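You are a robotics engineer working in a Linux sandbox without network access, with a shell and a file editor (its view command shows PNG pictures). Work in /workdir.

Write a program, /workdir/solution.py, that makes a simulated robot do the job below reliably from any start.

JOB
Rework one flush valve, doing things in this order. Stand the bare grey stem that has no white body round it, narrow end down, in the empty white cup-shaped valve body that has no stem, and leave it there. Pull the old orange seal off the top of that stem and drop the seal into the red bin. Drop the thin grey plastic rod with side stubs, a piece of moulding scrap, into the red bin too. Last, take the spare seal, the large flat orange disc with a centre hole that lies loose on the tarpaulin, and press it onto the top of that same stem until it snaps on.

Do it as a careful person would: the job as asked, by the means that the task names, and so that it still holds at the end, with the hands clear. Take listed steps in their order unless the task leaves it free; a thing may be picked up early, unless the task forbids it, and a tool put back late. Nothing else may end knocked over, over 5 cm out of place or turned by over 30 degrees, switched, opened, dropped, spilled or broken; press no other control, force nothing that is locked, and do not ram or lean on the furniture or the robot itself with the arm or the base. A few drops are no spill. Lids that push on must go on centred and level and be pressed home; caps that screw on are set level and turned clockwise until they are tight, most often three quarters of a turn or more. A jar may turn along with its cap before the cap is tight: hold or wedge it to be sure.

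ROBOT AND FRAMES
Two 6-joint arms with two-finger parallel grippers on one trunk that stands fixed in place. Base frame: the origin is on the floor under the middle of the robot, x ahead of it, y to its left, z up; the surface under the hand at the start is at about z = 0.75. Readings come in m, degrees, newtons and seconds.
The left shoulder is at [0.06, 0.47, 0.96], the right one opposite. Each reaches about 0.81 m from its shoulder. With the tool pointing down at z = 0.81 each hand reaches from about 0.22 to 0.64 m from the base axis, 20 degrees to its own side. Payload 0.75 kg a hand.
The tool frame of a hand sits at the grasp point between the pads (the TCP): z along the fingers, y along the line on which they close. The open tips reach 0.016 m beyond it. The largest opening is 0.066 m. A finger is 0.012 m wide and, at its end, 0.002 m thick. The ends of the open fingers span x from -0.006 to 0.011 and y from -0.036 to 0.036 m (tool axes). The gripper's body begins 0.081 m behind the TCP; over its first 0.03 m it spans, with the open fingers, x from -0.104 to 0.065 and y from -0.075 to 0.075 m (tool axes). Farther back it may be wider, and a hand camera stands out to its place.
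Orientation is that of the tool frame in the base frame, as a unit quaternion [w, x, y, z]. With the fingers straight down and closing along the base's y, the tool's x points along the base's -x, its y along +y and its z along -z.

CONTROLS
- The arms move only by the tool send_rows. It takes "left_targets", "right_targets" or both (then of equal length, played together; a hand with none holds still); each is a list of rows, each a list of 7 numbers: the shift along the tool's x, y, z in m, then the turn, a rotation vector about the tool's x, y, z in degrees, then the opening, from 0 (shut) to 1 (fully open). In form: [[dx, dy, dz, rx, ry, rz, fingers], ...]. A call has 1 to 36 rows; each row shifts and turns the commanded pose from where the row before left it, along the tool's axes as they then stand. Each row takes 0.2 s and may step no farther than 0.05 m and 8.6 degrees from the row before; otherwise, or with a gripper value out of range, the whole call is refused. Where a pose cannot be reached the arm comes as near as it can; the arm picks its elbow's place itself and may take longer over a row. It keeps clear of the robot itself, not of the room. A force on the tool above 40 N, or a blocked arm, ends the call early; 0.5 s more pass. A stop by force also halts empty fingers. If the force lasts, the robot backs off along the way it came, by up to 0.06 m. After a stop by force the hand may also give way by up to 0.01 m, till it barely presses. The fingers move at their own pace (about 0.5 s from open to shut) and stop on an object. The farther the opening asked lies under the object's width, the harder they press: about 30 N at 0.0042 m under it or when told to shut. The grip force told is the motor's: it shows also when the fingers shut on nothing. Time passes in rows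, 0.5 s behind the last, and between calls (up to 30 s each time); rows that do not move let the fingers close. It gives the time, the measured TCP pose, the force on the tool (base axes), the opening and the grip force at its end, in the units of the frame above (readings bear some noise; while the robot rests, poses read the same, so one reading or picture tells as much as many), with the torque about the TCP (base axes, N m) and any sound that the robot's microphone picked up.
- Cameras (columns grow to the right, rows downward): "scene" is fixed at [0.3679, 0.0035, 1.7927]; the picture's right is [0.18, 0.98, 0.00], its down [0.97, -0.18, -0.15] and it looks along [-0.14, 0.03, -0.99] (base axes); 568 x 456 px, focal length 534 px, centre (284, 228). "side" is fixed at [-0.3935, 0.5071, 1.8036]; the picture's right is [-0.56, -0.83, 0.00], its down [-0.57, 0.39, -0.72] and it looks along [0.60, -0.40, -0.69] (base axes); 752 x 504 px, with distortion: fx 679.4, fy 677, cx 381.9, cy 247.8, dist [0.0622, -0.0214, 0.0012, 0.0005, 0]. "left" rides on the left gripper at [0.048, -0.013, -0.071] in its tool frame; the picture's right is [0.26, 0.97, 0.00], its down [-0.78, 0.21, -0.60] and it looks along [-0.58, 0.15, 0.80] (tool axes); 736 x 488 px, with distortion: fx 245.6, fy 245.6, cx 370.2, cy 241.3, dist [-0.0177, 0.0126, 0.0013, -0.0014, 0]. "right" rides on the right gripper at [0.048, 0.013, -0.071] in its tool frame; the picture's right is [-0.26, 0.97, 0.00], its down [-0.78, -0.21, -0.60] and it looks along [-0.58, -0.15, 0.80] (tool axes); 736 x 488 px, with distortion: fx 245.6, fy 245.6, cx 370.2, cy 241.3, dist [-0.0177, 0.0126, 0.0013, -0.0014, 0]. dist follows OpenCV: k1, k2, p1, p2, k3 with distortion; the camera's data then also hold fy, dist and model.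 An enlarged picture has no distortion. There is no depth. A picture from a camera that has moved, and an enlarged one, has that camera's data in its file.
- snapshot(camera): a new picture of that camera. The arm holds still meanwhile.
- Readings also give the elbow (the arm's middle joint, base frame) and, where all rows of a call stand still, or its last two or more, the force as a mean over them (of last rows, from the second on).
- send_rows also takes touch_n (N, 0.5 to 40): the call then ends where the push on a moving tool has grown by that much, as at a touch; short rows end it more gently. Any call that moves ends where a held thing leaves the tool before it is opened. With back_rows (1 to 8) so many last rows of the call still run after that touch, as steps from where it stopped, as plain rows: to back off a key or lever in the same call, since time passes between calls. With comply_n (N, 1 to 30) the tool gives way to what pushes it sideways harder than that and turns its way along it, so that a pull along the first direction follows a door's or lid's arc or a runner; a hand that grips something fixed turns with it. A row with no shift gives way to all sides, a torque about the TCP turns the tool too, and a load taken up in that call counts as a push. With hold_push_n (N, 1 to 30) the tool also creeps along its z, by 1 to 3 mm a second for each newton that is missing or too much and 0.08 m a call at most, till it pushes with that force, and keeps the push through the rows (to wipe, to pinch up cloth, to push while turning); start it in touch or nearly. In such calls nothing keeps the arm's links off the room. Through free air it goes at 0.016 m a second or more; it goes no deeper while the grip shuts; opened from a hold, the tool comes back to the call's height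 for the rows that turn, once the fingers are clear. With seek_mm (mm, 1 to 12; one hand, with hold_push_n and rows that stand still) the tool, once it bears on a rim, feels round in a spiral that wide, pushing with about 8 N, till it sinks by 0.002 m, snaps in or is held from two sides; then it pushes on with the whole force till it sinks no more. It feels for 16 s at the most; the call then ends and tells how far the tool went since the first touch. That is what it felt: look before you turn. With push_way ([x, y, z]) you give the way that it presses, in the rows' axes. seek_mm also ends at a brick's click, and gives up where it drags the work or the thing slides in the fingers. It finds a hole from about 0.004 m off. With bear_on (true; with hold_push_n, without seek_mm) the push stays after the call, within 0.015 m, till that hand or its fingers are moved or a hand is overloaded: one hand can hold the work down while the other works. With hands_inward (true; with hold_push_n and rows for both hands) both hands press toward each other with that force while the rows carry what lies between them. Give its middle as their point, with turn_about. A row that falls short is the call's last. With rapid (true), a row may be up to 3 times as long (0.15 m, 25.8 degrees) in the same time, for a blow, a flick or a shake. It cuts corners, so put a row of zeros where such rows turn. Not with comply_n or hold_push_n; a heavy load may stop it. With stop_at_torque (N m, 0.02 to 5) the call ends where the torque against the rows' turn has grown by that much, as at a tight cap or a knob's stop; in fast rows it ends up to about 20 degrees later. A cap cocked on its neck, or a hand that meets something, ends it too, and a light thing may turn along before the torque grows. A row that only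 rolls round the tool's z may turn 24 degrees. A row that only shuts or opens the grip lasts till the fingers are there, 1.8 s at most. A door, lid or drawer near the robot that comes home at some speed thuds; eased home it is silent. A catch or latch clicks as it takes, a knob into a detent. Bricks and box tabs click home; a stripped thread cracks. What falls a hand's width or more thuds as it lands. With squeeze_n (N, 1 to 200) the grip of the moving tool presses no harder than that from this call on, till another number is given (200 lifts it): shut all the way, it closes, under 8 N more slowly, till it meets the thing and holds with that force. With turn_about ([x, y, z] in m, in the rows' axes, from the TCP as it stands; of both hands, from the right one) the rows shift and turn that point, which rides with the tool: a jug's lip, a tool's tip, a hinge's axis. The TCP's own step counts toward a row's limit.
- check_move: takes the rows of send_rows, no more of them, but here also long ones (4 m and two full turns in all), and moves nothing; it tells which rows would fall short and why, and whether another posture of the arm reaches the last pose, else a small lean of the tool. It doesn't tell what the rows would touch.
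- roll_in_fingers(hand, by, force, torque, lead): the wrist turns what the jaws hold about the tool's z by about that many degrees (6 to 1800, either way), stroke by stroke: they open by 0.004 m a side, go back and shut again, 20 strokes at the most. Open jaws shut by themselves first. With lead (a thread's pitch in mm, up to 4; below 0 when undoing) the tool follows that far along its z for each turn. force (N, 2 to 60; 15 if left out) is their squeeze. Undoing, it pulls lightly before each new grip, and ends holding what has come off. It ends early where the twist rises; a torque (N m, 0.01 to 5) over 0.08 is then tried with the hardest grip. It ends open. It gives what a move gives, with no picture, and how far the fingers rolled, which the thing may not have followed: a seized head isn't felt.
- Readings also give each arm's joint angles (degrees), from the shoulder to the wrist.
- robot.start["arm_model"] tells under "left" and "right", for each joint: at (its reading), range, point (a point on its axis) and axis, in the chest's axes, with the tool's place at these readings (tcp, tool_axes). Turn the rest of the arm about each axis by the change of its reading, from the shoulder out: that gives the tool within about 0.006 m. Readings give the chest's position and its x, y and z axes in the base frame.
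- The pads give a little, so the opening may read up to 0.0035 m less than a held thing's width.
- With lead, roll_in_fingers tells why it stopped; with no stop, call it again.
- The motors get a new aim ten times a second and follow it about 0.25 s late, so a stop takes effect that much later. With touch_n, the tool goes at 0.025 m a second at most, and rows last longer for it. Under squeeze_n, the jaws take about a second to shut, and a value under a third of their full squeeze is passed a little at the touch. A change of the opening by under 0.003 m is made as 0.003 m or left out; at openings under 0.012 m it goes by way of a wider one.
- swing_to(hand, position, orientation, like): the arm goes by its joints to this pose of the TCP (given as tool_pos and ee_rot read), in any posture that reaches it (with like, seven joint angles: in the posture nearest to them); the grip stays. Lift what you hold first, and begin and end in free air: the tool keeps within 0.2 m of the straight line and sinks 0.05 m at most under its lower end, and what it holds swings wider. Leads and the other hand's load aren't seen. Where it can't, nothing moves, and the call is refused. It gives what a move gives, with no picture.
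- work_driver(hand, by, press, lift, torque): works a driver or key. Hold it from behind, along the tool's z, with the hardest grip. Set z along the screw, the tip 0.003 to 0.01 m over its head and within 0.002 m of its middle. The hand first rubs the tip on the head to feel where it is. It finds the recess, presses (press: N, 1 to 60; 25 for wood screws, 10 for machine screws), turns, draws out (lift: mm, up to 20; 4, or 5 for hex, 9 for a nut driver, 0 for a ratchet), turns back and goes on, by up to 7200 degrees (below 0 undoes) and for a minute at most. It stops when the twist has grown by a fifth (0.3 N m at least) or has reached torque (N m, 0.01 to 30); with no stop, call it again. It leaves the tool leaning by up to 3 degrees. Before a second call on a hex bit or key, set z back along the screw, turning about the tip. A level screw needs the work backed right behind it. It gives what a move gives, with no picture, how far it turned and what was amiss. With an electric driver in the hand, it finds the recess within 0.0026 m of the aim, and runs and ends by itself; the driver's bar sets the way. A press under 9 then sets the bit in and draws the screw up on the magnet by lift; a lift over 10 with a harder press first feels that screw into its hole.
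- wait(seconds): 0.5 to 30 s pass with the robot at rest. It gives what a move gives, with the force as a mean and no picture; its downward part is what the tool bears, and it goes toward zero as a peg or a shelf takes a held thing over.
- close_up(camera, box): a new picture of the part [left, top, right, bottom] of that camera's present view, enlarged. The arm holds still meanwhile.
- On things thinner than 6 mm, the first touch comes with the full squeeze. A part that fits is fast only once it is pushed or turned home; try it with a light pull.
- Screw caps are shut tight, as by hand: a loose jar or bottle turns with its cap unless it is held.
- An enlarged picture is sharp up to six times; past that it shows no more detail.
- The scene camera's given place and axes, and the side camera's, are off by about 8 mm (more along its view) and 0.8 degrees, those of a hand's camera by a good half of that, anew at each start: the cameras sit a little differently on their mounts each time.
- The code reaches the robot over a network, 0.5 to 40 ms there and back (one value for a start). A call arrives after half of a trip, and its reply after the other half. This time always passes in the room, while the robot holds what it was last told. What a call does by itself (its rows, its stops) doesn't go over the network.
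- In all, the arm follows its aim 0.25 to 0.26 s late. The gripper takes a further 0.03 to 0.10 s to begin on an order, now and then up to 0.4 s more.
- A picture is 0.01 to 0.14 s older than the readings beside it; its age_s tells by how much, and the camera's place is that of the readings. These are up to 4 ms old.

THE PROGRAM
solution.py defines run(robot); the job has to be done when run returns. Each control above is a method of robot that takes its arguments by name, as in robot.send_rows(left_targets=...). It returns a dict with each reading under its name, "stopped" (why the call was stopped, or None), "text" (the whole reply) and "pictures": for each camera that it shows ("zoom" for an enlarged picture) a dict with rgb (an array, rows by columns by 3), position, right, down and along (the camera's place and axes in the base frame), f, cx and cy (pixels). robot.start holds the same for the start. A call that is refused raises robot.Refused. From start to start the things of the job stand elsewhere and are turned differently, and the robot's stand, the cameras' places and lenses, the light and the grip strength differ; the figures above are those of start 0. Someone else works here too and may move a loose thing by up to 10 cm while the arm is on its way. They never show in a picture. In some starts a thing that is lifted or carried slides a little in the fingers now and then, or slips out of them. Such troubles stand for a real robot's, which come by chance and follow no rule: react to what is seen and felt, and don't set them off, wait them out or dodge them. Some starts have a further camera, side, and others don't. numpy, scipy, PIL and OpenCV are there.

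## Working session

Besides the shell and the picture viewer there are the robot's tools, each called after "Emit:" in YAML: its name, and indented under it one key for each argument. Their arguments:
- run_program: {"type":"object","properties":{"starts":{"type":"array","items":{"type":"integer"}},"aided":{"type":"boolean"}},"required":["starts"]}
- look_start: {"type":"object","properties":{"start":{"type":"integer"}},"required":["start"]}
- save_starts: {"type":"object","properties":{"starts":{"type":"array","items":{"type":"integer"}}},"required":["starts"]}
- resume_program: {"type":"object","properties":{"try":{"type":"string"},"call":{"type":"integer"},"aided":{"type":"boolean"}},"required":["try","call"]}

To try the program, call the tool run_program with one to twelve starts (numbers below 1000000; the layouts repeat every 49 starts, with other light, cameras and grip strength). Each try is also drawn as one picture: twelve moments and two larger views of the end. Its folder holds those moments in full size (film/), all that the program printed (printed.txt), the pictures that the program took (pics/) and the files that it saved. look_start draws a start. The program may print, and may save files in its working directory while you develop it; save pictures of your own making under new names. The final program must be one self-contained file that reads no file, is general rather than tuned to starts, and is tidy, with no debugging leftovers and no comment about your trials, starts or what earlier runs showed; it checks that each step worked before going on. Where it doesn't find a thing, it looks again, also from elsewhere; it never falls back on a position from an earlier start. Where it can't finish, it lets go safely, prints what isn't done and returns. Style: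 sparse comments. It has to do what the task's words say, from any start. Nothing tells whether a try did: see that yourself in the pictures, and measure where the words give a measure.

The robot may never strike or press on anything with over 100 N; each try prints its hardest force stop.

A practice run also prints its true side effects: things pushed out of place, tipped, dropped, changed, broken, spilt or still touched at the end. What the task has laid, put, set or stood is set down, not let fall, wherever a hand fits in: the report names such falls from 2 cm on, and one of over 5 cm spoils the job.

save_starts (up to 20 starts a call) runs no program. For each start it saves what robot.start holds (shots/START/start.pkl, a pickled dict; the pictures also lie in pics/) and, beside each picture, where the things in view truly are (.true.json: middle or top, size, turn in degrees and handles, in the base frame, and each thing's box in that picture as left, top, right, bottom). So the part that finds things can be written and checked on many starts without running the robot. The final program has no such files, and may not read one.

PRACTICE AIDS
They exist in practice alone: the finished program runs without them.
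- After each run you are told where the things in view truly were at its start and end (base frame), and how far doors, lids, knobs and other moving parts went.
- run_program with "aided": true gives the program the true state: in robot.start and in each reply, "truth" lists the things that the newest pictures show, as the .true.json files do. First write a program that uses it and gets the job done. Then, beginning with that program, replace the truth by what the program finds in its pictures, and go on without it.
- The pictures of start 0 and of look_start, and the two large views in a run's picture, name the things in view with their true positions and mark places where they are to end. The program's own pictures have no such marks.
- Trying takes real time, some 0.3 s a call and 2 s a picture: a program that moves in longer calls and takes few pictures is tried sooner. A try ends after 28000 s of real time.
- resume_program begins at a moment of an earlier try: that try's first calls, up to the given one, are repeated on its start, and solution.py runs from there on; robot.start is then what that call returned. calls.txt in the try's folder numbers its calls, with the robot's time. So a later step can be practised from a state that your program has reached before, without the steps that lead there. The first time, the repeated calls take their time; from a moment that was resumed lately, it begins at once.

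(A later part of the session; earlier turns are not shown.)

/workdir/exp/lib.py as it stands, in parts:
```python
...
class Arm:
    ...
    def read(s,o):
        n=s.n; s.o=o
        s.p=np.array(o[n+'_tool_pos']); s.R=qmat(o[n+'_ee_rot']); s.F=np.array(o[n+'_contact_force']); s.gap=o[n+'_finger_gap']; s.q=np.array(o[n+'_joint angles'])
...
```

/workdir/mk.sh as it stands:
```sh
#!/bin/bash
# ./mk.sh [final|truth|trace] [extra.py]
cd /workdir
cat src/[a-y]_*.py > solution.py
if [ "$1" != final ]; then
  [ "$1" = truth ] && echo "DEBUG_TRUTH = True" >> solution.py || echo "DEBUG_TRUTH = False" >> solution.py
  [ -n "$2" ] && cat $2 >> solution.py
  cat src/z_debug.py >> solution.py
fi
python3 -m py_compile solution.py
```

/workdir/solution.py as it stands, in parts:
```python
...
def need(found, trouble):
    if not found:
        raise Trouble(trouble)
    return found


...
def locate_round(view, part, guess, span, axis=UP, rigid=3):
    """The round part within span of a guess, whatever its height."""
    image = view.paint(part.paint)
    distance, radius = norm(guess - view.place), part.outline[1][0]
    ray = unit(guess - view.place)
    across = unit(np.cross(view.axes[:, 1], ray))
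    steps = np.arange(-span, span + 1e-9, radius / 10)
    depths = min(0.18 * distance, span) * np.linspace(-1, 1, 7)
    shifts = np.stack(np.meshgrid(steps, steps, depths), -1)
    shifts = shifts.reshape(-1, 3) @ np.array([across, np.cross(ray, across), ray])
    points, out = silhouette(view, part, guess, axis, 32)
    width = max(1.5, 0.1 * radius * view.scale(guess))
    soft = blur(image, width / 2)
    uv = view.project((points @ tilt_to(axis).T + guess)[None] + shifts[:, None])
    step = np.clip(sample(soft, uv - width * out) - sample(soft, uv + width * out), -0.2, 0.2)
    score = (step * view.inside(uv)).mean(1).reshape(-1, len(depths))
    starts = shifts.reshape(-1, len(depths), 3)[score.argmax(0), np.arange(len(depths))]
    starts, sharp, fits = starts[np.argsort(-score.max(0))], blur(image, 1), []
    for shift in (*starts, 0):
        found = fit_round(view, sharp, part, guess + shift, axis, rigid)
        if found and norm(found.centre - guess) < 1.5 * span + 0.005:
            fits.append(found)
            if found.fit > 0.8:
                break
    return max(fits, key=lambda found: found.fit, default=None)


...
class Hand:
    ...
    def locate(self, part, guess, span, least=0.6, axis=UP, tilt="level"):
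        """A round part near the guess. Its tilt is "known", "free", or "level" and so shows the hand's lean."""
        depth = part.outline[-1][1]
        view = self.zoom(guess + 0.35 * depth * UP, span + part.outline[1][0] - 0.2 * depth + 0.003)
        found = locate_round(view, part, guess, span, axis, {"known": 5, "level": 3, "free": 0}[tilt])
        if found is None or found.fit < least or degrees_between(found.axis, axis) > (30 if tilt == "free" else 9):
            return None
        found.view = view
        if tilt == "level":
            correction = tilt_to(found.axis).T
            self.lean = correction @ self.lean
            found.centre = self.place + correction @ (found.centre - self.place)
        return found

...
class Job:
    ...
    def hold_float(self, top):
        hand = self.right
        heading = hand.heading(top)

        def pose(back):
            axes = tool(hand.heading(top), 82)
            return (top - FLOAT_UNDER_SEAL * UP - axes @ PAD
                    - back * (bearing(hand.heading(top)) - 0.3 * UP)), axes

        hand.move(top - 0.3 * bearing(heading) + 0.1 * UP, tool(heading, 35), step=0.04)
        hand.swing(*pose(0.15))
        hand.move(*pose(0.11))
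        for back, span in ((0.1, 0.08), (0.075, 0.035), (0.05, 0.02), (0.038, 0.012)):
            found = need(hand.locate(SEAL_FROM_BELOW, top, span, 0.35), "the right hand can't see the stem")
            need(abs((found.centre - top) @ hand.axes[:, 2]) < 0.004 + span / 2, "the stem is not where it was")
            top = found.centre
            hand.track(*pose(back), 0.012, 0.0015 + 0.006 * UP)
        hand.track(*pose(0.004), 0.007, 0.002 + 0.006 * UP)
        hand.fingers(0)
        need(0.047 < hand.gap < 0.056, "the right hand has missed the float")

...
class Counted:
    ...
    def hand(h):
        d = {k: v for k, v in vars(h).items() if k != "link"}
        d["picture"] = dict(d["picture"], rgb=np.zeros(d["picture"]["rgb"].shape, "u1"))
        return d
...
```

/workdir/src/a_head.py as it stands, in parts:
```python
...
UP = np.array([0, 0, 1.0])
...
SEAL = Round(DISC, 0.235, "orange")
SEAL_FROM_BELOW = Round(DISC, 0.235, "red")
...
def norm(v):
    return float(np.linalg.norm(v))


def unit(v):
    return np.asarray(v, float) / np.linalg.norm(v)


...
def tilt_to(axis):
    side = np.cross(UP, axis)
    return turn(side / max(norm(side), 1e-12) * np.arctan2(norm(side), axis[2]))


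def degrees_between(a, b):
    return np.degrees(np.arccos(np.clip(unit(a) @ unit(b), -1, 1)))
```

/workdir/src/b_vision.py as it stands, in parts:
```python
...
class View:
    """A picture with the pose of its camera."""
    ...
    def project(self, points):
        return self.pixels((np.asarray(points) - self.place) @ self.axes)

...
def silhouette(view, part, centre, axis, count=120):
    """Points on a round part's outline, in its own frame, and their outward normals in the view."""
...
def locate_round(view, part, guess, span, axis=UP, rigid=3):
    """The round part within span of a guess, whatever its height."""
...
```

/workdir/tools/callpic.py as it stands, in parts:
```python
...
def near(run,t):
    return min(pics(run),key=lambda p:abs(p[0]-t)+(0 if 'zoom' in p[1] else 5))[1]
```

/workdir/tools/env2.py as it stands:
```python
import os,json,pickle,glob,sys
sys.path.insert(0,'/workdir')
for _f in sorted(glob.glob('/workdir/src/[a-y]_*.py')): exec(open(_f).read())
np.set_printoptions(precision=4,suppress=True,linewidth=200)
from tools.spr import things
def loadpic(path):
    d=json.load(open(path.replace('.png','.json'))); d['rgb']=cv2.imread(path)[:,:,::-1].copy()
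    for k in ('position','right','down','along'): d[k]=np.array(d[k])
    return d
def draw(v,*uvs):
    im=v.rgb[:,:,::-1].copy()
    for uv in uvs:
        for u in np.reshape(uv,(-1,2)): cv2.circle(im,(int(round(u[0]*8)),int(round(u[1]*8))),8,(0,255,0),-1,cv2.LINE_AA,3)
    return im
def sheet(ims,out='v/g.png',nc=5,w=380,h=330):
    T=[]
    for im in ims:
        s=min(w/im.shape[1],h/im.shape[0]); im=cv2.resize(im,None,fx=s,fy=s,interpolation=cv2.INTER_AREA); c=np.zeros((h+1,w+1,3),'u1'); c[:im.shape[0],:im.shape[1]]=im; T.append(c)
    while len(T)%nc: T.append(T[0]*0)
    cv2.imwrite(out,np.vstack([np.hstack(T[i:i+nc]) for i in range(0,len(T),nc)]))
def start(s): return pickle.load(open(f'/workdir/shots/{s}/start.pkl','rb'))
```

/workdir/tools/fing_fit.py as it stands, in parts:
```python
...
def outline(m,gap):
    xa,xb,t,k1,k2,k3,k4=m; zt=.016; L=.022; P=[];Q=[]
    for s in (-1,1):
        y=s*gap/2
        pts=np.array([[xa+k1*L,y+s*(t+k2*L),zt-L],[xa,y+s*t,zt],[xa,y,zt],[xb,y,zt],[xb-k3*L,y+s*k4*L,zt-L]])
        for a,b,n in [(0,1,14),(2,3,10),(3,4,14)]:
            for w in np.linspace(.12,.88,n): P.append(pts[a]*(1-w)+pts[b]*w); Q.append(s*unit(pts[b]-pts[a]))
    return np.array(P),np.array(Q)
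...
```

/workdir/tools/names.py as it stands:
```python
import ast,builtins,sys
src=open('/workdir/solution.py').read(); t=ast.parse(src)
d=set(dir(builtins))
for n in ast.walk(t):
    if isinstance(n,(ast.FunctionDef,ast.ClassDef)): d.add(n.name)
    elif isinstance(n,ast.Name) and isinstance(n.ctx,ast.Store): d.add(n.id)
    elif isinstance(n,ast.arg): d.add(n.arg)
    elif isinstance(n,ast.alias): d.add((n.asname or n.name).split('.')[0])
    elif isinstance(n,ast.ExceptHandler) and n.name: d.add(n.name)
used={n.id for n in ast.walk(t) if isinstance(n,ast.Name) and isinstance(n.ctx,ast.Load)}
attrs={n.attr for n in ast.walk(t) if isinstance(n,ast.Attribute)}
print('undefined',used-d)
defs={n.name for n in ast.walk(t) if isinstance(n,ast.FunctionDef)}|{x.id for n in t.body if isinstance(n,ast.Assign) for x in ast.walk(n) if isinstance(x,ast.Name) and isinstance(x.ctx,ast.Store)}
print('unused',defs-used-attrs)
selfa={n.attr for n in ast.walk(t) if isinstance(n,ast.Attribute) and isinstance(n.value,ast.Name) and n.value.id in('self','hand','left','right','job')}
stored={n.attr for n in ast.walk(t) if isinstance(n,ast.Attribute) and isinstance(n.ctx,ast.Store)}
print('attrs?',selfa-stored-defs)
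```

Emit:
run_program:
  starts: [1273,1322,1279,1269,1283]

```text
start 1273: the program ran to its end; ended at 442 s after 519 calls; force stops 0; side effects: none; picture: runs/081_start1273/film.png
truly, at the start (base frame, m): pull-out valve stem middle [0.43, 0.08, 0.869], turned -90.0 degrees; take-apart flush valve middle [0.35, 0.22, 0.809], turned -90.0 degrees; orange seal middle [0.43, 0.08, 0.985], turned -90.0 degrees; reject bin middle [0.32, -0.17, 0.812], turned 0.0 degrees; plastic sprue middle [0.371, 0.004, 0.753], turned 164.0 degrees; rubber washer middle [0.507, -0.136, 0.778], turned 122.0 degrees; rubber washer middle [0.527, -0.113, 0.79], turned 25.0 degrees; spare seal middle [0.5, 0.2, 0.752], turned -90.0 degrees; rubber washer middle [0.514, -0.142, 0.778], turned 87.0 degrees; rubber washer middle [0.538, -0.104, 0.789], turned 144.0 degrees; rubber washer middle [0.521, -0.152, 0.779], turned 82.0 degrees; rubber washer middle [0.527, -0.16, 0.779], turned -179.0 degrees; rubber washer middle [0.536, -0.173, 0.778], turned -121.0 degrees; rubber washer middle [0.589, -0.134, 0.806], turned -51.0 degrees; rubber washer middle [0.548, -0.183, 0.776], turned -64.0 degrees; rubber washer middle [0.562, -0.139, 0.774], turned -118.0 degrees
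truly, at the end (base frame, m): pull-out valve stem middle [0.351, 0.226, 0.869], turned -84.0 degrees; take-apart flush valve middle [0.35, 0.226, 0.809], turned -96.0 degrees; orange seal middle [0.317, -0.138, 0.756], turned -108.0 degrees; reject bin middle [0.32, -0.17, 0.813], turned 0.0 degrees; plastic sprue middle [0.349, -0.18, 0.76], turned -67.0 degrees; spare seal middle [0.351, 0.226, 0.985], turned -159.0 degrees; finished flush valve middle [0.428, 0.627, 0.809], turned -170.0 degrees; valve stem middle [0.423, 0.621, 0.807], slid to 0.0015 (shut 0.0, open -0.032); rubber washer middle [0.43, 0.744, 0.87], turned -111.0 degrees; valve base middle [0.433, 0.743, 0.872], turned -111.0 degrees; valve base middle [0.547, -0.347, 0.784], turned 131.0 degrees
truly, parts that move: valve stem slides from 0 (shut) to -32 (open) mm: 1.5 at the start, 0.4 to 1.5 on the way, 1.5 at the end
Done.
Done.

start 1322: the program ran to its end; ended at 378 s after 441 calls; force stops 0; side effects: none; picture: runs/081_start1322/film.png
truly, at the start (base frame, m): pull-out valve stem middle [0.43, 0.08, 0.869], turned -90.0 degrees; take-apart flush valve middle [0.35, 0.22, 0.809], turned -90.0 degrees; orange seal middle [0.43, 0.08, 0.985], turned -90.0 degrees; reject bin middle [0.32, -0.17, 0.812], turned 0.0 degrees; plastic sprue middle [0.371, 0.004, 0.753], turned 164.0 degrees; rubber washer middle [0.507, -0.136, 0.778], turned 122.0 degrees; rubber washer middle [0.527, -0.113, 0.79], turned 25.0 degrees; rubber washer middle [0.514, -0.142, 0.778], turned 87.0 degrees; rubber washer middle [0.538, -0.104, 0.789], turned 144.0 degrees; rubber washer middle [0.521, -0.152, 0.779], turned 82.0 degrees; rubber washer middle [0.527, -0.16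, 0.779], turned -179.0 degrees; rubber washer middle [0.536, -0.173, 0.778], turned -121.0 degrees; spare seal middle [0.5, 0.2, 0.752], turned -90.0 degrees; rubber washer middle [0.589, -0.134, 0.806], turned -51.0 degrees; rubber washer middle [0.548, -0.183, 0.776], turned -64.0 degrees; rubber washer middle [0.562, -0.139, 0.774], turned -118.0 degrees
truly, at the end (base frame, m): pull-out valve stem middle [0.346, 0.22, 0.869], turned -83.0 degrees; take-apart flush valve middle [0.346, 0.22, 0.809], turned -94.0 degrees; orange seal middle [0.301, -0.14, 0.756], turned -107.0 degrees; reject bin middle [0.32, -0.17, 0.812], turned 0.0 degrees; plastic sprue middle [0.301, -0.092, 0.76], turned 116.0 degrees; spare seal middle [0.346, 0.22, 0.985], turned -175.0 degrees; finished flush valve middle [0.428, 0.627, 0.809], turned -170.0 degrees; valve stem middle [0.423, 0.621, 0.807], slid to 0.0015 (shut 0.0, open -0.032); rubber washer middle [0.43, 0.744, 0.87], turned -111.0 degrees; valve base middle [0.433, 0.743, 0.872], turned -111.0 degrees; valve base middle [0.547, -0.347, 0.784], turned 131.0 degrees
truly, parts that move: valve stem slides from 0 (shut) to -32 (open) mm: 1.5 at the start, 0.4 to 1.5 on the way, 1.5 at the end
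Done.
Done.

start 1279: the program ran to its end; ended at 456 s after 524 calls; force stops 0; side effects: none; picture: runs/081_start1279/film.png
truly, at the start (base frame, m): pull-out valve stem middle [0.43, 0.13, 0.869], turned -90.0 degrees; take-apart flush valve middle [0.35, 0.27, 0.809], turned -90.0 degrees; orange seal middle [0.43, 0.13, 0.985], turned -90.0 degrees; reject bin middle [0.32, -0.12, 0.812], turned 0.0 degrees; plastic sprue middle [0.311, 0.034, 0.753], turned 177.0 degrees; spare seal middle [0.5, 0.25, 0.752], turned -90.0 degrees
truly, at the end (base frame, m): pull-out valve stem middle [0.349, 0.274, 0.869], turned -82.0 degrees; take-apart flush valve middle [0.348, 0.274, 0.809], turned -93.0 degrees; orange seal middle [0.294, -0.098, 0.756], turned -104.0 degrees; reject bin middle [0.32, -0.12, 0.812], turned 0.0 degrees; plastic sprue middle [0.251, -0.136, 0.757], turned -70.0 degrees; spare seal middle [0.349, 0.274, 0.985], turned -115.0 degrees; finished flush valve middle [0.428, 0.677, 0.809], turned -170.0 degrees; valve stem middle [0.423, 0.671, 0.807], slid to 0.0015 (shut 0.0, open -0.032)
truly, parts that move: valve stem slides from 0 (shut) to -32 (open) mm: 1.5 at the start, 1.5 to 1.5 on the way, 1.5 at the end
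Trouble: the sprue had to be raked into the open first.
Done.
Done.

start 1269: the program ran to its end; ended at 483 s after 536 calls; force stops 0; side effects: none; picture: runs/081_start1269/film.png
truly, at the start (base frame, m): pull-out valve stem middle [0.43, 0.13, 0.869], turned -90.0 degrees; take-apart flush valve middle [0.35, 0.27, 0.809], turned -90.0 degrees; orange seal middle [0.43, 0.13, 0.985], turned -90.0 degrees; reject bin middle [0.32, -0.12, 0.812], turned 0.0 degrees; plastic sprue middle [0.312, 0.066, 0.753], turned -172.0 degrees
truly, at the end (base frame, m): pull-out valve stem middle [0.346, 0.269, 0.869], turned -81.0 degrees; take-apart flush valve middle [0.347, 0.269, 0.809], turned -92.0 degrees; orange seal middle [0.303, -0.083, 0.756], turned -103.0 degrees; reject bin middle [0.32, -0.12, 0.812], turned 0.0 degrees; plastic sprue middle [0.308, -0.074, 0.761], turned 112.0 degrees; spare seal middle [0.346, 0.269, 0.985], turned -99.0 degrees; finished flush valve middle [0.428, 0.677, 0.809], turned -170.0 degrees; valve stem middle [0.423, 0.671, 0.807], slid to 0.0015 (shut 0.0, open -0.032)
truly, parts that move: valve stem slides from 0 (shut) to -32 (open) mm: 1.5 at the start, 0.4 to 1.5 on the way, 1.5 at the end
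Trouble: the stem is not where it was.
Trouble: the sprue had to be raked into the open first.
Done.
Done.

start 1283: the program ran to its end; ended at 489 s after 531 calls; force stops 0; side effects: none; picture: runs/081_start1283/film.png
truly, at the start (base frame, m): pull-out valve stem middle [0.43, 0.08, 0.869], turned -90.0 degrees; take-apart flush valve middle [0.35, 0.22, 0.809], turned -90.0 degrees; orange seal middle [0.43, 0.08, 0.985], turned -90.0 degrees; reject bin middle [0.32, -0.17, 0.812], turned 0.0 degrees; plastic sprue middle [0.237, 0.098, 0.753], turned -73.0 degrees; rubber washer middle [0.507, -0.136, 0.778], turned 122.0 degrees; rubber washer middle [0.527, -0.113, 0.79], turned 25.0 degrees; rubber washer middle [0.514, -0.142, 0.778], turned 87.0 degrees; rubber washer middle [0.538, -0.105, 0.789], turned 144.0 degrees; rubber washer middle [0.521, -0.152, 0.779], turned 82.0 degrees; rubber washer middle [0.527, -0.161, 0.779], turned -179.0 degrees; spare seal middle [0.5, 0.2, 0.752], turned -90.0 degrees; rubber washer middle [0.536, -0.173, 0.778], turned -121.0 degrees; rubber washer middle [0.589, -0.134, 0.806], turned -51.0 degrees; rubber washer middle [0.548, -0.183, 0.776], turned -64.0 degrees; rubber washer middle [0.562, -0.139, 0.774], turned -118.0 degrees
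truly, at the end (base frame, m): pull-out valve stem middle [0.348, 0.224, 0.869], turned -86.0 degrees; take-apart flush valve middle [0.347, 0.224, 0.809], turned -97.0 degrees; orange seal middle [0.327, -0.146, 0.756], turned -110.0 degrees; reject bin middle [0.32, -0.17, 0.812], turned 0.0 degrees; plastic sprue middle [0.356, -0.192, 0.759], turned -73.0 degrees; spare seal middle [0.348, 0.224, 0.985], turned -143.0 degrees; finished flush valve middle [0.428, 0.627, 0.809], turned -170.0 degrees; valve stem middle [0.423, 0.621, 0.807], slid to 0.0015 (shut 0.0, open -0.032); rubber washer middle [0.43, 0.744, 0.87], turned -111.0 degrees; valve base middle [0.433, 0.742, 0.872], turned -111.0 degrees; valve base middle [0.482, 0.697, 0.837], turned -170.0 degrees; valve base middle [0.547, -0.347, 0.784], turned 131.0 degrees
truly, parts that move: valve stem slides from 0 (shut) to -32 (open) mm: 1.5 at the start, 0.4 to 1.5 on the way, 1.5 at the end
Trouble: the stem is not where it was.
Trouble: the sprue had to be raked into the open first.
Done.
Done.
```

```bash
cd /workdir && for s in 1269 1283; do n=$(grep -n "Trouble: the stem is not" runs/081_start$s/trace.txt | head -1 | cut -d: -f1); sed -n "$((n-6)),$((n))p" runs/081_start$s/trace.txt | cut -c1-150; grep "SEAL_FROM_BELOW" runs/081_start$s/trace.txt | tail -4 | cut -c1-150; done; grep -h "grasp" runs/081_start1273/trace.txt runs/081_start1322/trace.txt | cut -c1-170; echo; for d in runs/07[2-8]_start*; do grep "SEAL_FROM_BELOW" $d/trace.txt | head -1 | sed 's/.*\] d //' | tr '\n' ' ' | sed 's/n \[.*\] fit//; s/  */ /g'; done | fold -w 200
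```

```text
 120.6 L locate SEAL [0.3286 0.2024 0.9854] d [ 2.6 -0.1 -0.9] n [0.8 0.3] fit 1.00
 120.6 L locate CUP [0.3295 0.2029 0.8688] d [0.8 0.5 0.4] n [0. 0.] fit 0.61
 126.4 R swing [0.2726 0.0638 0.9748] [68.3, 21.4, 0.0, 113.6, -0.1, -36.2, 0.1]
 127.3 R locate SEAL_FROM_BELOW [0.3188 0.2456 0.9878] d [-9.8 43.2  2.5] n [-2.1 -0.3] fit 0.57
 131.9 R track [0.285  0.1519 0.9648] err [ 0.7  0.1 -0.1] off [-1.3  3.6  8.7] F [ -4.4 -16.1   2.5]
 131.9 R locate SEAL_FROM_BELOW [0.3122 0.2204 0.9844] d [ -6.6 -25.2  -3.4] n [-3.   2.9] fit 0.57
Trouble: the stem is not where it was.
 159.5 R locate SEAL_FROM_BELOW [0.3075 0.2206 0.9837] d [-21.4  18.4  -1.1] n [-0.1 -0.1] fit 0.77
 162.2 R locate SEAL_FROM_BELOW [0.3092 0.2196 0.9834] d [ 1.7 -1.  -0.3] n [-0.1 -0.1] fit 0.83
 164.7 R locate SEAL_FROM_BELOW [0.3107 0.219  0.9837] d [ 1.5 -0.7  0.3] n [-0.1  0.2] fit 0.80
 167.1 R locate SEAL_FROM_BELOW [0.3119 0.2184 0.9844] d [ 1.1 -0.5  0.7] n [0.4 0.2] fit 0.66
 126.4 L locate SEAL [0.3464 0.1945 0.9882] d [ 1.8 -2.2  1.4] n [0.6 0.3] fit 0.93
 126.4 L locate CUP [0.3467 0.1952 0.8717] d [0.3 0.6 0.5] n [0. 0.] fit 0.58
 132.2 R swing [0.2871 0.0577 0.9777] [66.8, 21.1, 0.0, 113.5, 0.5, -36.1, -0.2]
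 133.2 R locate SEAL_FROM_BELOW [0.3268 0.2511 0.9892] d [-19.6  56.6   1. ] n [-0.6 -0.7] fit 0.62
 138.8 R track [0.2923 0.1577 0.9662] err [ 0.  -0.3  0. ] off [-0.8  4.   9.5] F [ -3.8 -17.4   2.1]
 138.8 R locate SEAL_FROM_BELOW [0.3239 0.2229 0.9855] d [ -2.9 -28.3  -3.7] n [-2.9  2.5] fit 0.60
Trouble: the stem is not where it was.
 166.6 R locate SEAL_FROM_BELOW [0.3155 0.2216 0.9824] d [-31.3  26.8  -5.4] n [-0.6 -0.4] fit 0.73
 170.1 R locate SEAL_FROM_BELOW [0.3183 0.2218 0.9837] d [2.8 0.2 1.2] n [-0.1  0.3] fit 0.85
 172.4 R locate SEAL_FROM_BELOW [0.3206 0.2201 0.984 ] d [ 2.3 -1.7  0.3] n [-0.1  0.3] fit 0.84
 174.9 R locate SEAL_FROM_BELOW [0.3228 0.2192 0.9843] d [ 2.3 -0.9  0.3] n [0.2 0.3] fit 0.63
 251.8 L grasp clear 0.012 cost 2.38 gap 0.050 z [ 0.1583 -0.4255 -0.891 ] y [0.9372 0.3488 0.    ] entry [  0.    0.  272.1]
 311.8 L grasp clear 0.027 cost 0.25 gap 0.066 z [-0.0764 -0.042  -0.9962] y [-0.482   0.8762  0.    ] entry [-25.   43.3 273.9]
 247.2 L grasp clear 0.012 cost 2.38 gap 0.050 z [ 0.159  -0.4252 -0.891 ] y [0.9367 0.3503 0.    ] entry [  0.    0.  272.1]
 302.4 L grasp clear 0.026 cost 0.30 gap 0.066 z [-0.0641 -0.0591 -0.9962] y [-0.6779  0.7352  0.    ] entry [  0.   50.  273.9]

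[19.3 -7. -7.6] 0.71 [ -6. 7.9 -12.2] 0.84 [-17.1 5.8 5.2] 0.84 [-47.8 32.3 -5.2] 0.39 [ 19.7 -9.5 -10.7] 0.84 [ 5. 0. -0.4] 0.84 [-8.4 -1.3 2.1] 0.84 [-12.6 10.1 1.4] 0.83 [7. 1.8 2.2] 0.84 [-22.5 11
.8 -2.8] 0.82 [ 24.9 -1.5 -12. ] 0.80 [-25.9 7.5 1. ] 0.85 [16.5 -2.4 -2. ] 0.85 [-24.7 11.6 -2.1] 0.71 [-45.7 22.5 -1.3] 0.48 [-7.7 -1.3 2.1] 0.82 [14.5 0.5 -3.3] 0.84 [-1.4 3.8 4.4] 0.85 [-7.1 2.6 6
.1] 0.84 [ 38.9 -16.5 2.4] 0.83 [-26.1 8.9 -1. ] 0.78 [ 7.1 -1.6 -2.4] 0.84 [22.9 -6.9 5.5] 0.84 [-0.7 3.6 1. ] 0.82 [-24.9 11.7 -1.7] 0.67 [-8.3 -1.2 2.3] 0.84 [23.2 -5. 5.6] 0.85 [ 42.2 -17.7 11.3] 
0.64 [-29.9 27.4 -6.4] 0.76 [ 7.7 -7.4 3.6] 0.80 [-6.5 4.6 4.2] 0.84 [-12.8 6.5 3.2] 0.84 [-13.2 -2.1 6.3] 0.84 [-4.2 3.5 -9.5] 0.83 [-7. 6.1 -1. ] 0.84 [ 1.9 -0.3 3.7] 0.85 [-25.1 10.7 -2.4] 0.70 [-8
.2 9.7 2.9] 0.84 [-7.7 -1.3 2.5] 0.83 [22.8 -5.5 5.4] 0.86 [-25.3 39.4 -1.5] 0.64 [ 2.1 -0.4 3.7] 0.85 [-9.7 8.2 -2.5] 0.83 [ 23.2 -10.4 5.9] 0.84 [ 9.2 -3.8 -4.8] 0.85 [-16.7 19.3 -0.3] 0.66 [15.6 -1
.6 -1.9] 0.85 [30.5 11.7 10. ] 0.57 [-7.9 9.6 2.3] 0.84 [-17. 19.2 -0.1] 0.68 [-24.2 11. -2.7] 0.72 [ 8.4 7.1 -8. ] 0.84 [-6.6 1.8 -6.4] 0.85 [-6.3 3.9 -6.9] 0.81 [-8.3 7.2 3.2] 0.83 [15.3 15.1 -5.9] 
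0.57 [-10.8 9.9 -4.5] 0.65 [ 1.1 5.6 -3.2] 0.84 [0.6 4.3 0.2] 0.83 [60.7 2.8 5.9] 0.51 
```

```bash
cd /workdir && cat > /tmp/below.py <<'E'
exec(open('tools/env2.py').read())
from tools.callpic import near
import re
for run in ('081_start1269','081_start1283','078_start1259','072_start1215','073_start1227','074_start1238','076_start1243'):
    if not os.path.exists(f'runs/{run}'): continue
    L=open(f'runs/{run}/trace.txt').read().splitlines()
    k=next(i for i,l in enumerate(L) if 'SEAL_FROM_BELOW' in l)
    t=float(L[k].split()[0]); nums=[np.array(x.split(),float) for x in re.findall(r'\[([^]]*)\]',L[k])]
    guess=nums[0]-nums[1]/1000
    v=View(loadpic(near(run,t)))
    out=[]
    f=locate_round(v,SEAL_FROM_BELOW,guess,0.08); out.append(f)
    for sp in (0.04,0.04):
        f=locate_round(v,SEAL_FROM_BELOW,f.centre,sp); out.append(f)
    print(run,L[k][-8:],' | '.join('%s %.2f'%(np.round((f.centre-guess)*1e3),f.fit) for f in out))
E
python3 /tmp/below.py; for d in runs/07[2-8]_start*; do grep "SEAL_FROM_BELOW" $d/trace.txt | head -1 | awk -v d=$d '$NF<0.66{printf "%s ", substr(d,6)}'; done
```

```text
081_start1269 fit 0.57 [-10.  43.  -1.] 0.56 | [-10.  43.  -1.] 0.56 | [-10.  43.  -1.] 0.56
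081_start1283 fit 0.62 [-20.  50.   4.] 0.62 | [-20.  51.   4.] 0.62 | [-20.  50.   4.] 0.62
078_start1259 fit 0.51 [62. -4.  2.] 0.52 | [59. -9. -0.] 0.53 | [59. -9.  0.] 0.57
072_start1215 fit 0.39 [-42.  33.  -3.] 0.38 | [-42.  33.  -3.] 0.38 | [-42.  34.  -3.] 0.38
073_start1227 fit 0.84 [-12.   2.  11.] 0.84 | [-12.   2.  11.] 0.84 | [-12.   2.  11.] 0.84
074_start1238 fit 0.84 [-21.  -6.  12.] 0.84 | [-21.  -6.  12.] 0.84 | [-21.  -6.  12.] 0.84
076_start1243 fit 0.84 [ 24. -12.   5.] 0.84 | [ 24. -12.   5.] 0.84 | [ 24. -12.   5.] 0.84
072_start1215 073_start1215 074_start1233 076_start1234 076_start1247 078_start1255 078_start1256 078_start1259 
```

```bash
cd /workdir && python3 - <<'E'
exec(open('tools/env2.py').read())
from tools.callpic import near
import re
ims=[]
for run in ('081_start1269','081_start1283','078_start1259','072_start1215','078_start1255','076_start1243'):
    L=open(f'runs/{run}/trace.txt').read().splitlines()
    k=next(i for i,l in enumerate(L) if 'SEAL_FROM_BELOW' in l)
    t=float(L[k].split()[0]); nums=[np.array(x.split(),float) for x in re.findall(r'\[([^]]*)\]',L[k])]
    guess=nums[0]-nums[1]/1000
    v=View(loadpic(near(run,t)))
    f=locate_round(v,SEAL_FROM_BELOW,guess,0.08)
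    p,_=silhouette(v,SEAL,f.centre,f.axis,60)
    ims.append(draw(v,v.project(p@tilt_to(f.axis).T+f.centre)))
sheet(ims,nc=3,w=440,h=380)
E
```

```text
(no output)
```

View /workdir/v/g.png

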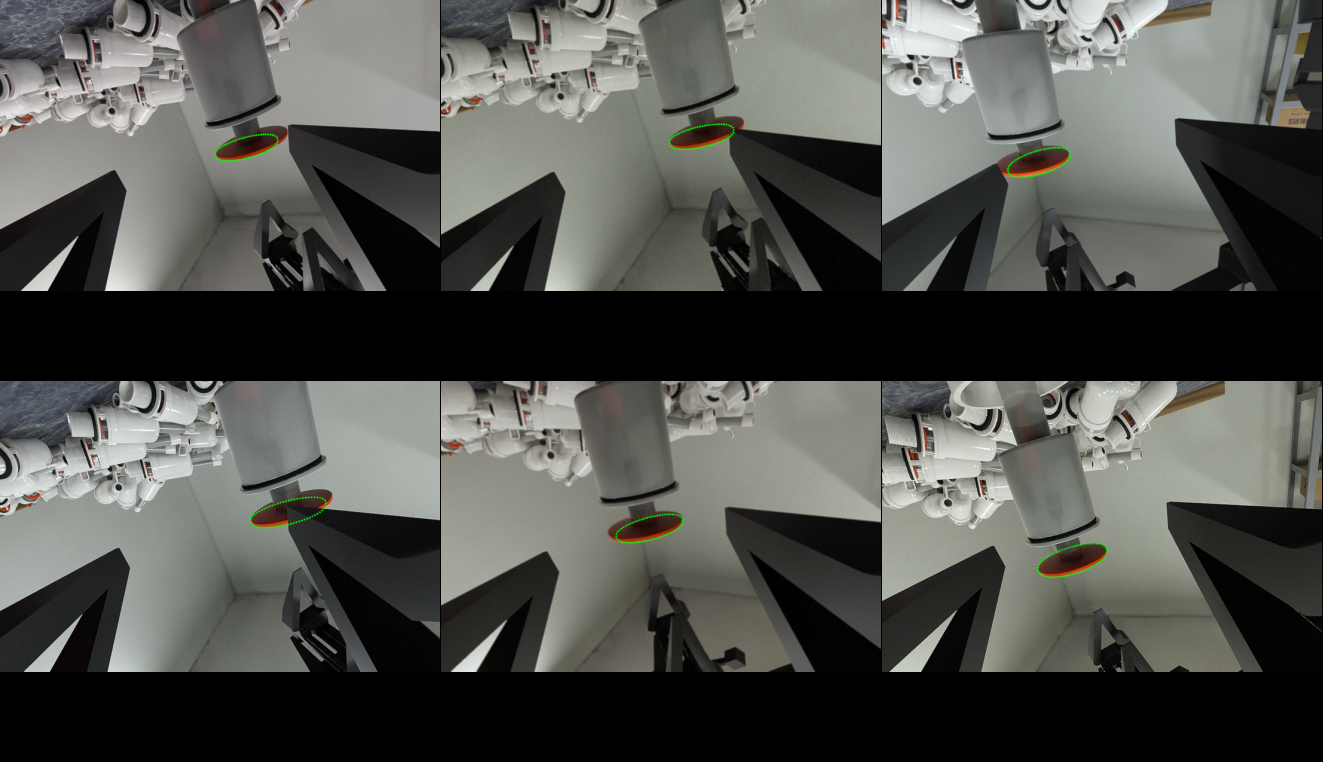

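```bash
cd /workdir && cat > tools/t_below.py <<'E'
exec(open('tools/env2.py').read())
from tools.callpic import near
import re
from multiprocessing import Pool
def one(run):
    L=open(f'runs/{run}/trace.txt').read().splitlines()
    k=next(i for i,l in enumerate(L) if 'SEAL_FROM_BELOW' in l)
    t=float(L[k].split()[0]); nums=[np.array(x.split(),float) for x in re.findall(r'\[([^]]*)\]',L[k])]
    guess=nums[0]-nums[1]/1000
    v=View(loadpic(near(run,t)))
    fs=[locate_round(v,SEAL_FROM_BELOW,guess,0.08,UP,r) for r in (3,0)]
    ray=unit(guess-v.place)
    return run,[(f.fit,(f.centre-guess)@ray*1e3,degrees_between(f.axis,UP)) if f else (0,0,0) for f in fs]
if __name__=='__main__':
    runs=[os.path.basename(d) for d in sorted(glob.glob('runs/07[2-8]_start*')+glob.glob('runs/081_start*')) if 'SEAL_FROM_BELOW' in open(d+'/trace.txt').read()]
    R=Pool(os.cpu_count()).map(one,runs)
    for run,r in R:
        if min(r[0][0],r[1][0])<0.7 or abs(r[0][1]-r[1][1])>4: print(run,' | '.join('fit %.2f depth %4.0f tilt %.1f'%x for x in r))
    print(len(R))
E
python3 tools/t_below.py
```

```text
072_start1212 fit 0.68 depth   -5 tilt 3.8 | fit 0.84 depth   -5 tilt 4.0
072_start1215 fit 0.38 depth   13 tilt 3.8 | fit 0.66 depth   -4 tilt 7.5
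073_start1200 fit 0.71 depth   13 tilt 2.1 | fit 0.69 depth   12 tilt 2.1
073_start1215 fit 0.39 depth   11 tilt 3.5 | fit 0.65 depth   -4 tilt 7.5
074_start1200 fit 0.68 depth   13 tilt 2.0 | fit 0.65 depth   12 tilt 2.1
074_start1233 fit 0.64 depth   -8 tilt 3.8 | fit 0.85 depth  -14 tilt 4.6
076_start1200 fit 0.70 depth   12 tilt 2.2 | fit 0.67 depth   11 tilt 2.1
076_start1234 fit 0.62 depth   22 tilt 2.5 | fit 0.78 depth   11 tilt 3.6
076_start1245 fit 0.66 depth   18 tilt 4.0 | fit 0.78 depth   15 tilt 4.2
076_start1247 fit 0.62 depth   14 tilt 7.8 | fit 0.85 depth   -1 tilt 6.0
078_start1245 fit 0.66 depth   21 tilt 3.4 | fit 0.80 depth   15 tilt 4.1
078_start1255 fit 0.57 depth   10 tilt 0.8 | fit 0.84 depth  -11 tilt 4.7
078_start1256 fit 0.65 depth    4 tilt 4.5 | fit 0.85 depth   -2 tilt 3.8
078_start1259 fit 0.52 depth   25 tilt 2.4 | fit 0.77 depth   -4 tilt 7.6
081_start1269 fit 0.56 depth   33 tilt 1.7 | fit 0.84 depth    1 tilt 6.2
081_start1283 fit 0.62 depth   35 tilt 1.0 | fit 0.78 depth    3 tilt 4.3
65
```

```bash
cd /workdir && cat > tools/t_below2.py <<'E'
exec(open('tools/env2.py').read())
from tools.callpic import near
import re
from multiprocessing import Pool
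def one(run):
    L=[l for l in open(f'runs/{run}/trace.txt').read().splitlines() if 'SEAL_FROM_BELOW' in l][-3:]
    out=[]
    for l,span in zip(L,(0.035,0.02,0.012)):
        t=float(l.split()[0]); nums=[np.array(x.split(),float) for x in re.findall(r'\[([^]]*)\]',l)]
        v=View(loadpic(near(run,t)))
        f=locate_round(v,SEAL_FROM_BELOW,nums[0],0.03,UP,0)
        if not f: out.append((0,0,0)); continue
        guess=f.centre-nums[1]/1000
        fs=[locate_round(v,SEAL_FROM_BELOW,guess,span,unit(f.axis+[0.01,-0.01,0]),r) for r in (3,0)]
        out.append((fs[0].fit,fs[1].fit,norm(fs[0].centre-fs[1].centre)*1e3) if all(fs) else (0,0,0))
    return out
if __name__=='__main__':
    runs=[os.path.basename(d) for d in sorted(glob.glob('runs/07[468]_start*'))]
    R=np.array(Pool(os.cpu_count()).map(one,runs))
    print(R.shape,'mean',R.mean(0),'min',R.min(0),'max',R.max(0),sep='\n')
E
python3 tools/t_below2.py
```

```text
(36, 3, 3)
mean
[[0.8468 0.8468 0.0166]
 [0.834  0.8338 0.0105]
 [0.6808 0.681  0.0132]]
min
[[0.825  0.825  0.0009]
 [0.7    0.7    0.0026]
 [0.5667 0.5667 0.0015]]
max
[[0.85   0.85   0.0358]
 [0.8833 0.8833 0.0308]
 [0.7333 0.7417 0.0676]]
```

```bash
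cd /workdir && python3 - <<'E'
from tools.ed import *
sub(H,'''        """A round part near the guess. Its tilt is "known", "free", or "level" and so shows the hand's lean."""
        depth = part.outline[-1][1]
''','''        """A round part near the guess. One that is level, seen from above or edge-on, shows the hand's lean."""
        rigid, limit = {"known": (5, 9), "free": (0, 30), "level": (3, 9), "edge-on": (0, 13)}[tilt]
        depth = part.outline[-1][1]
''')
sub(H,'''axis, {"known": 5, "level": 3, "free": 0}[tilt])''','''axis, rigid)''')
sub(H,'''> (30 if tilt == "free" else 9):''','''> limit:''')
sub(H,'''        if tilt == "level":''','''        if tilt in ("level", "edge-on"):''')
sub(J,'''            found = need(hand.locate(SEAL_FROM_BELOW, top, span, 0.35), "the right hand can't see the stem")
''','''            found = hand.locate(SEAL_FROM_BELOW, top, span, 0.35, tilt="edge-on")
            need(found, "the right hand can't see the stem")
''')
E
./mk.sh final && python3 tools/names.py; awk 'length>120' solution.py | wc -l; ./mk.sh trace
```

```text
undefined set()
unused {'__init__', 'run'}
attrs? set()
0
```

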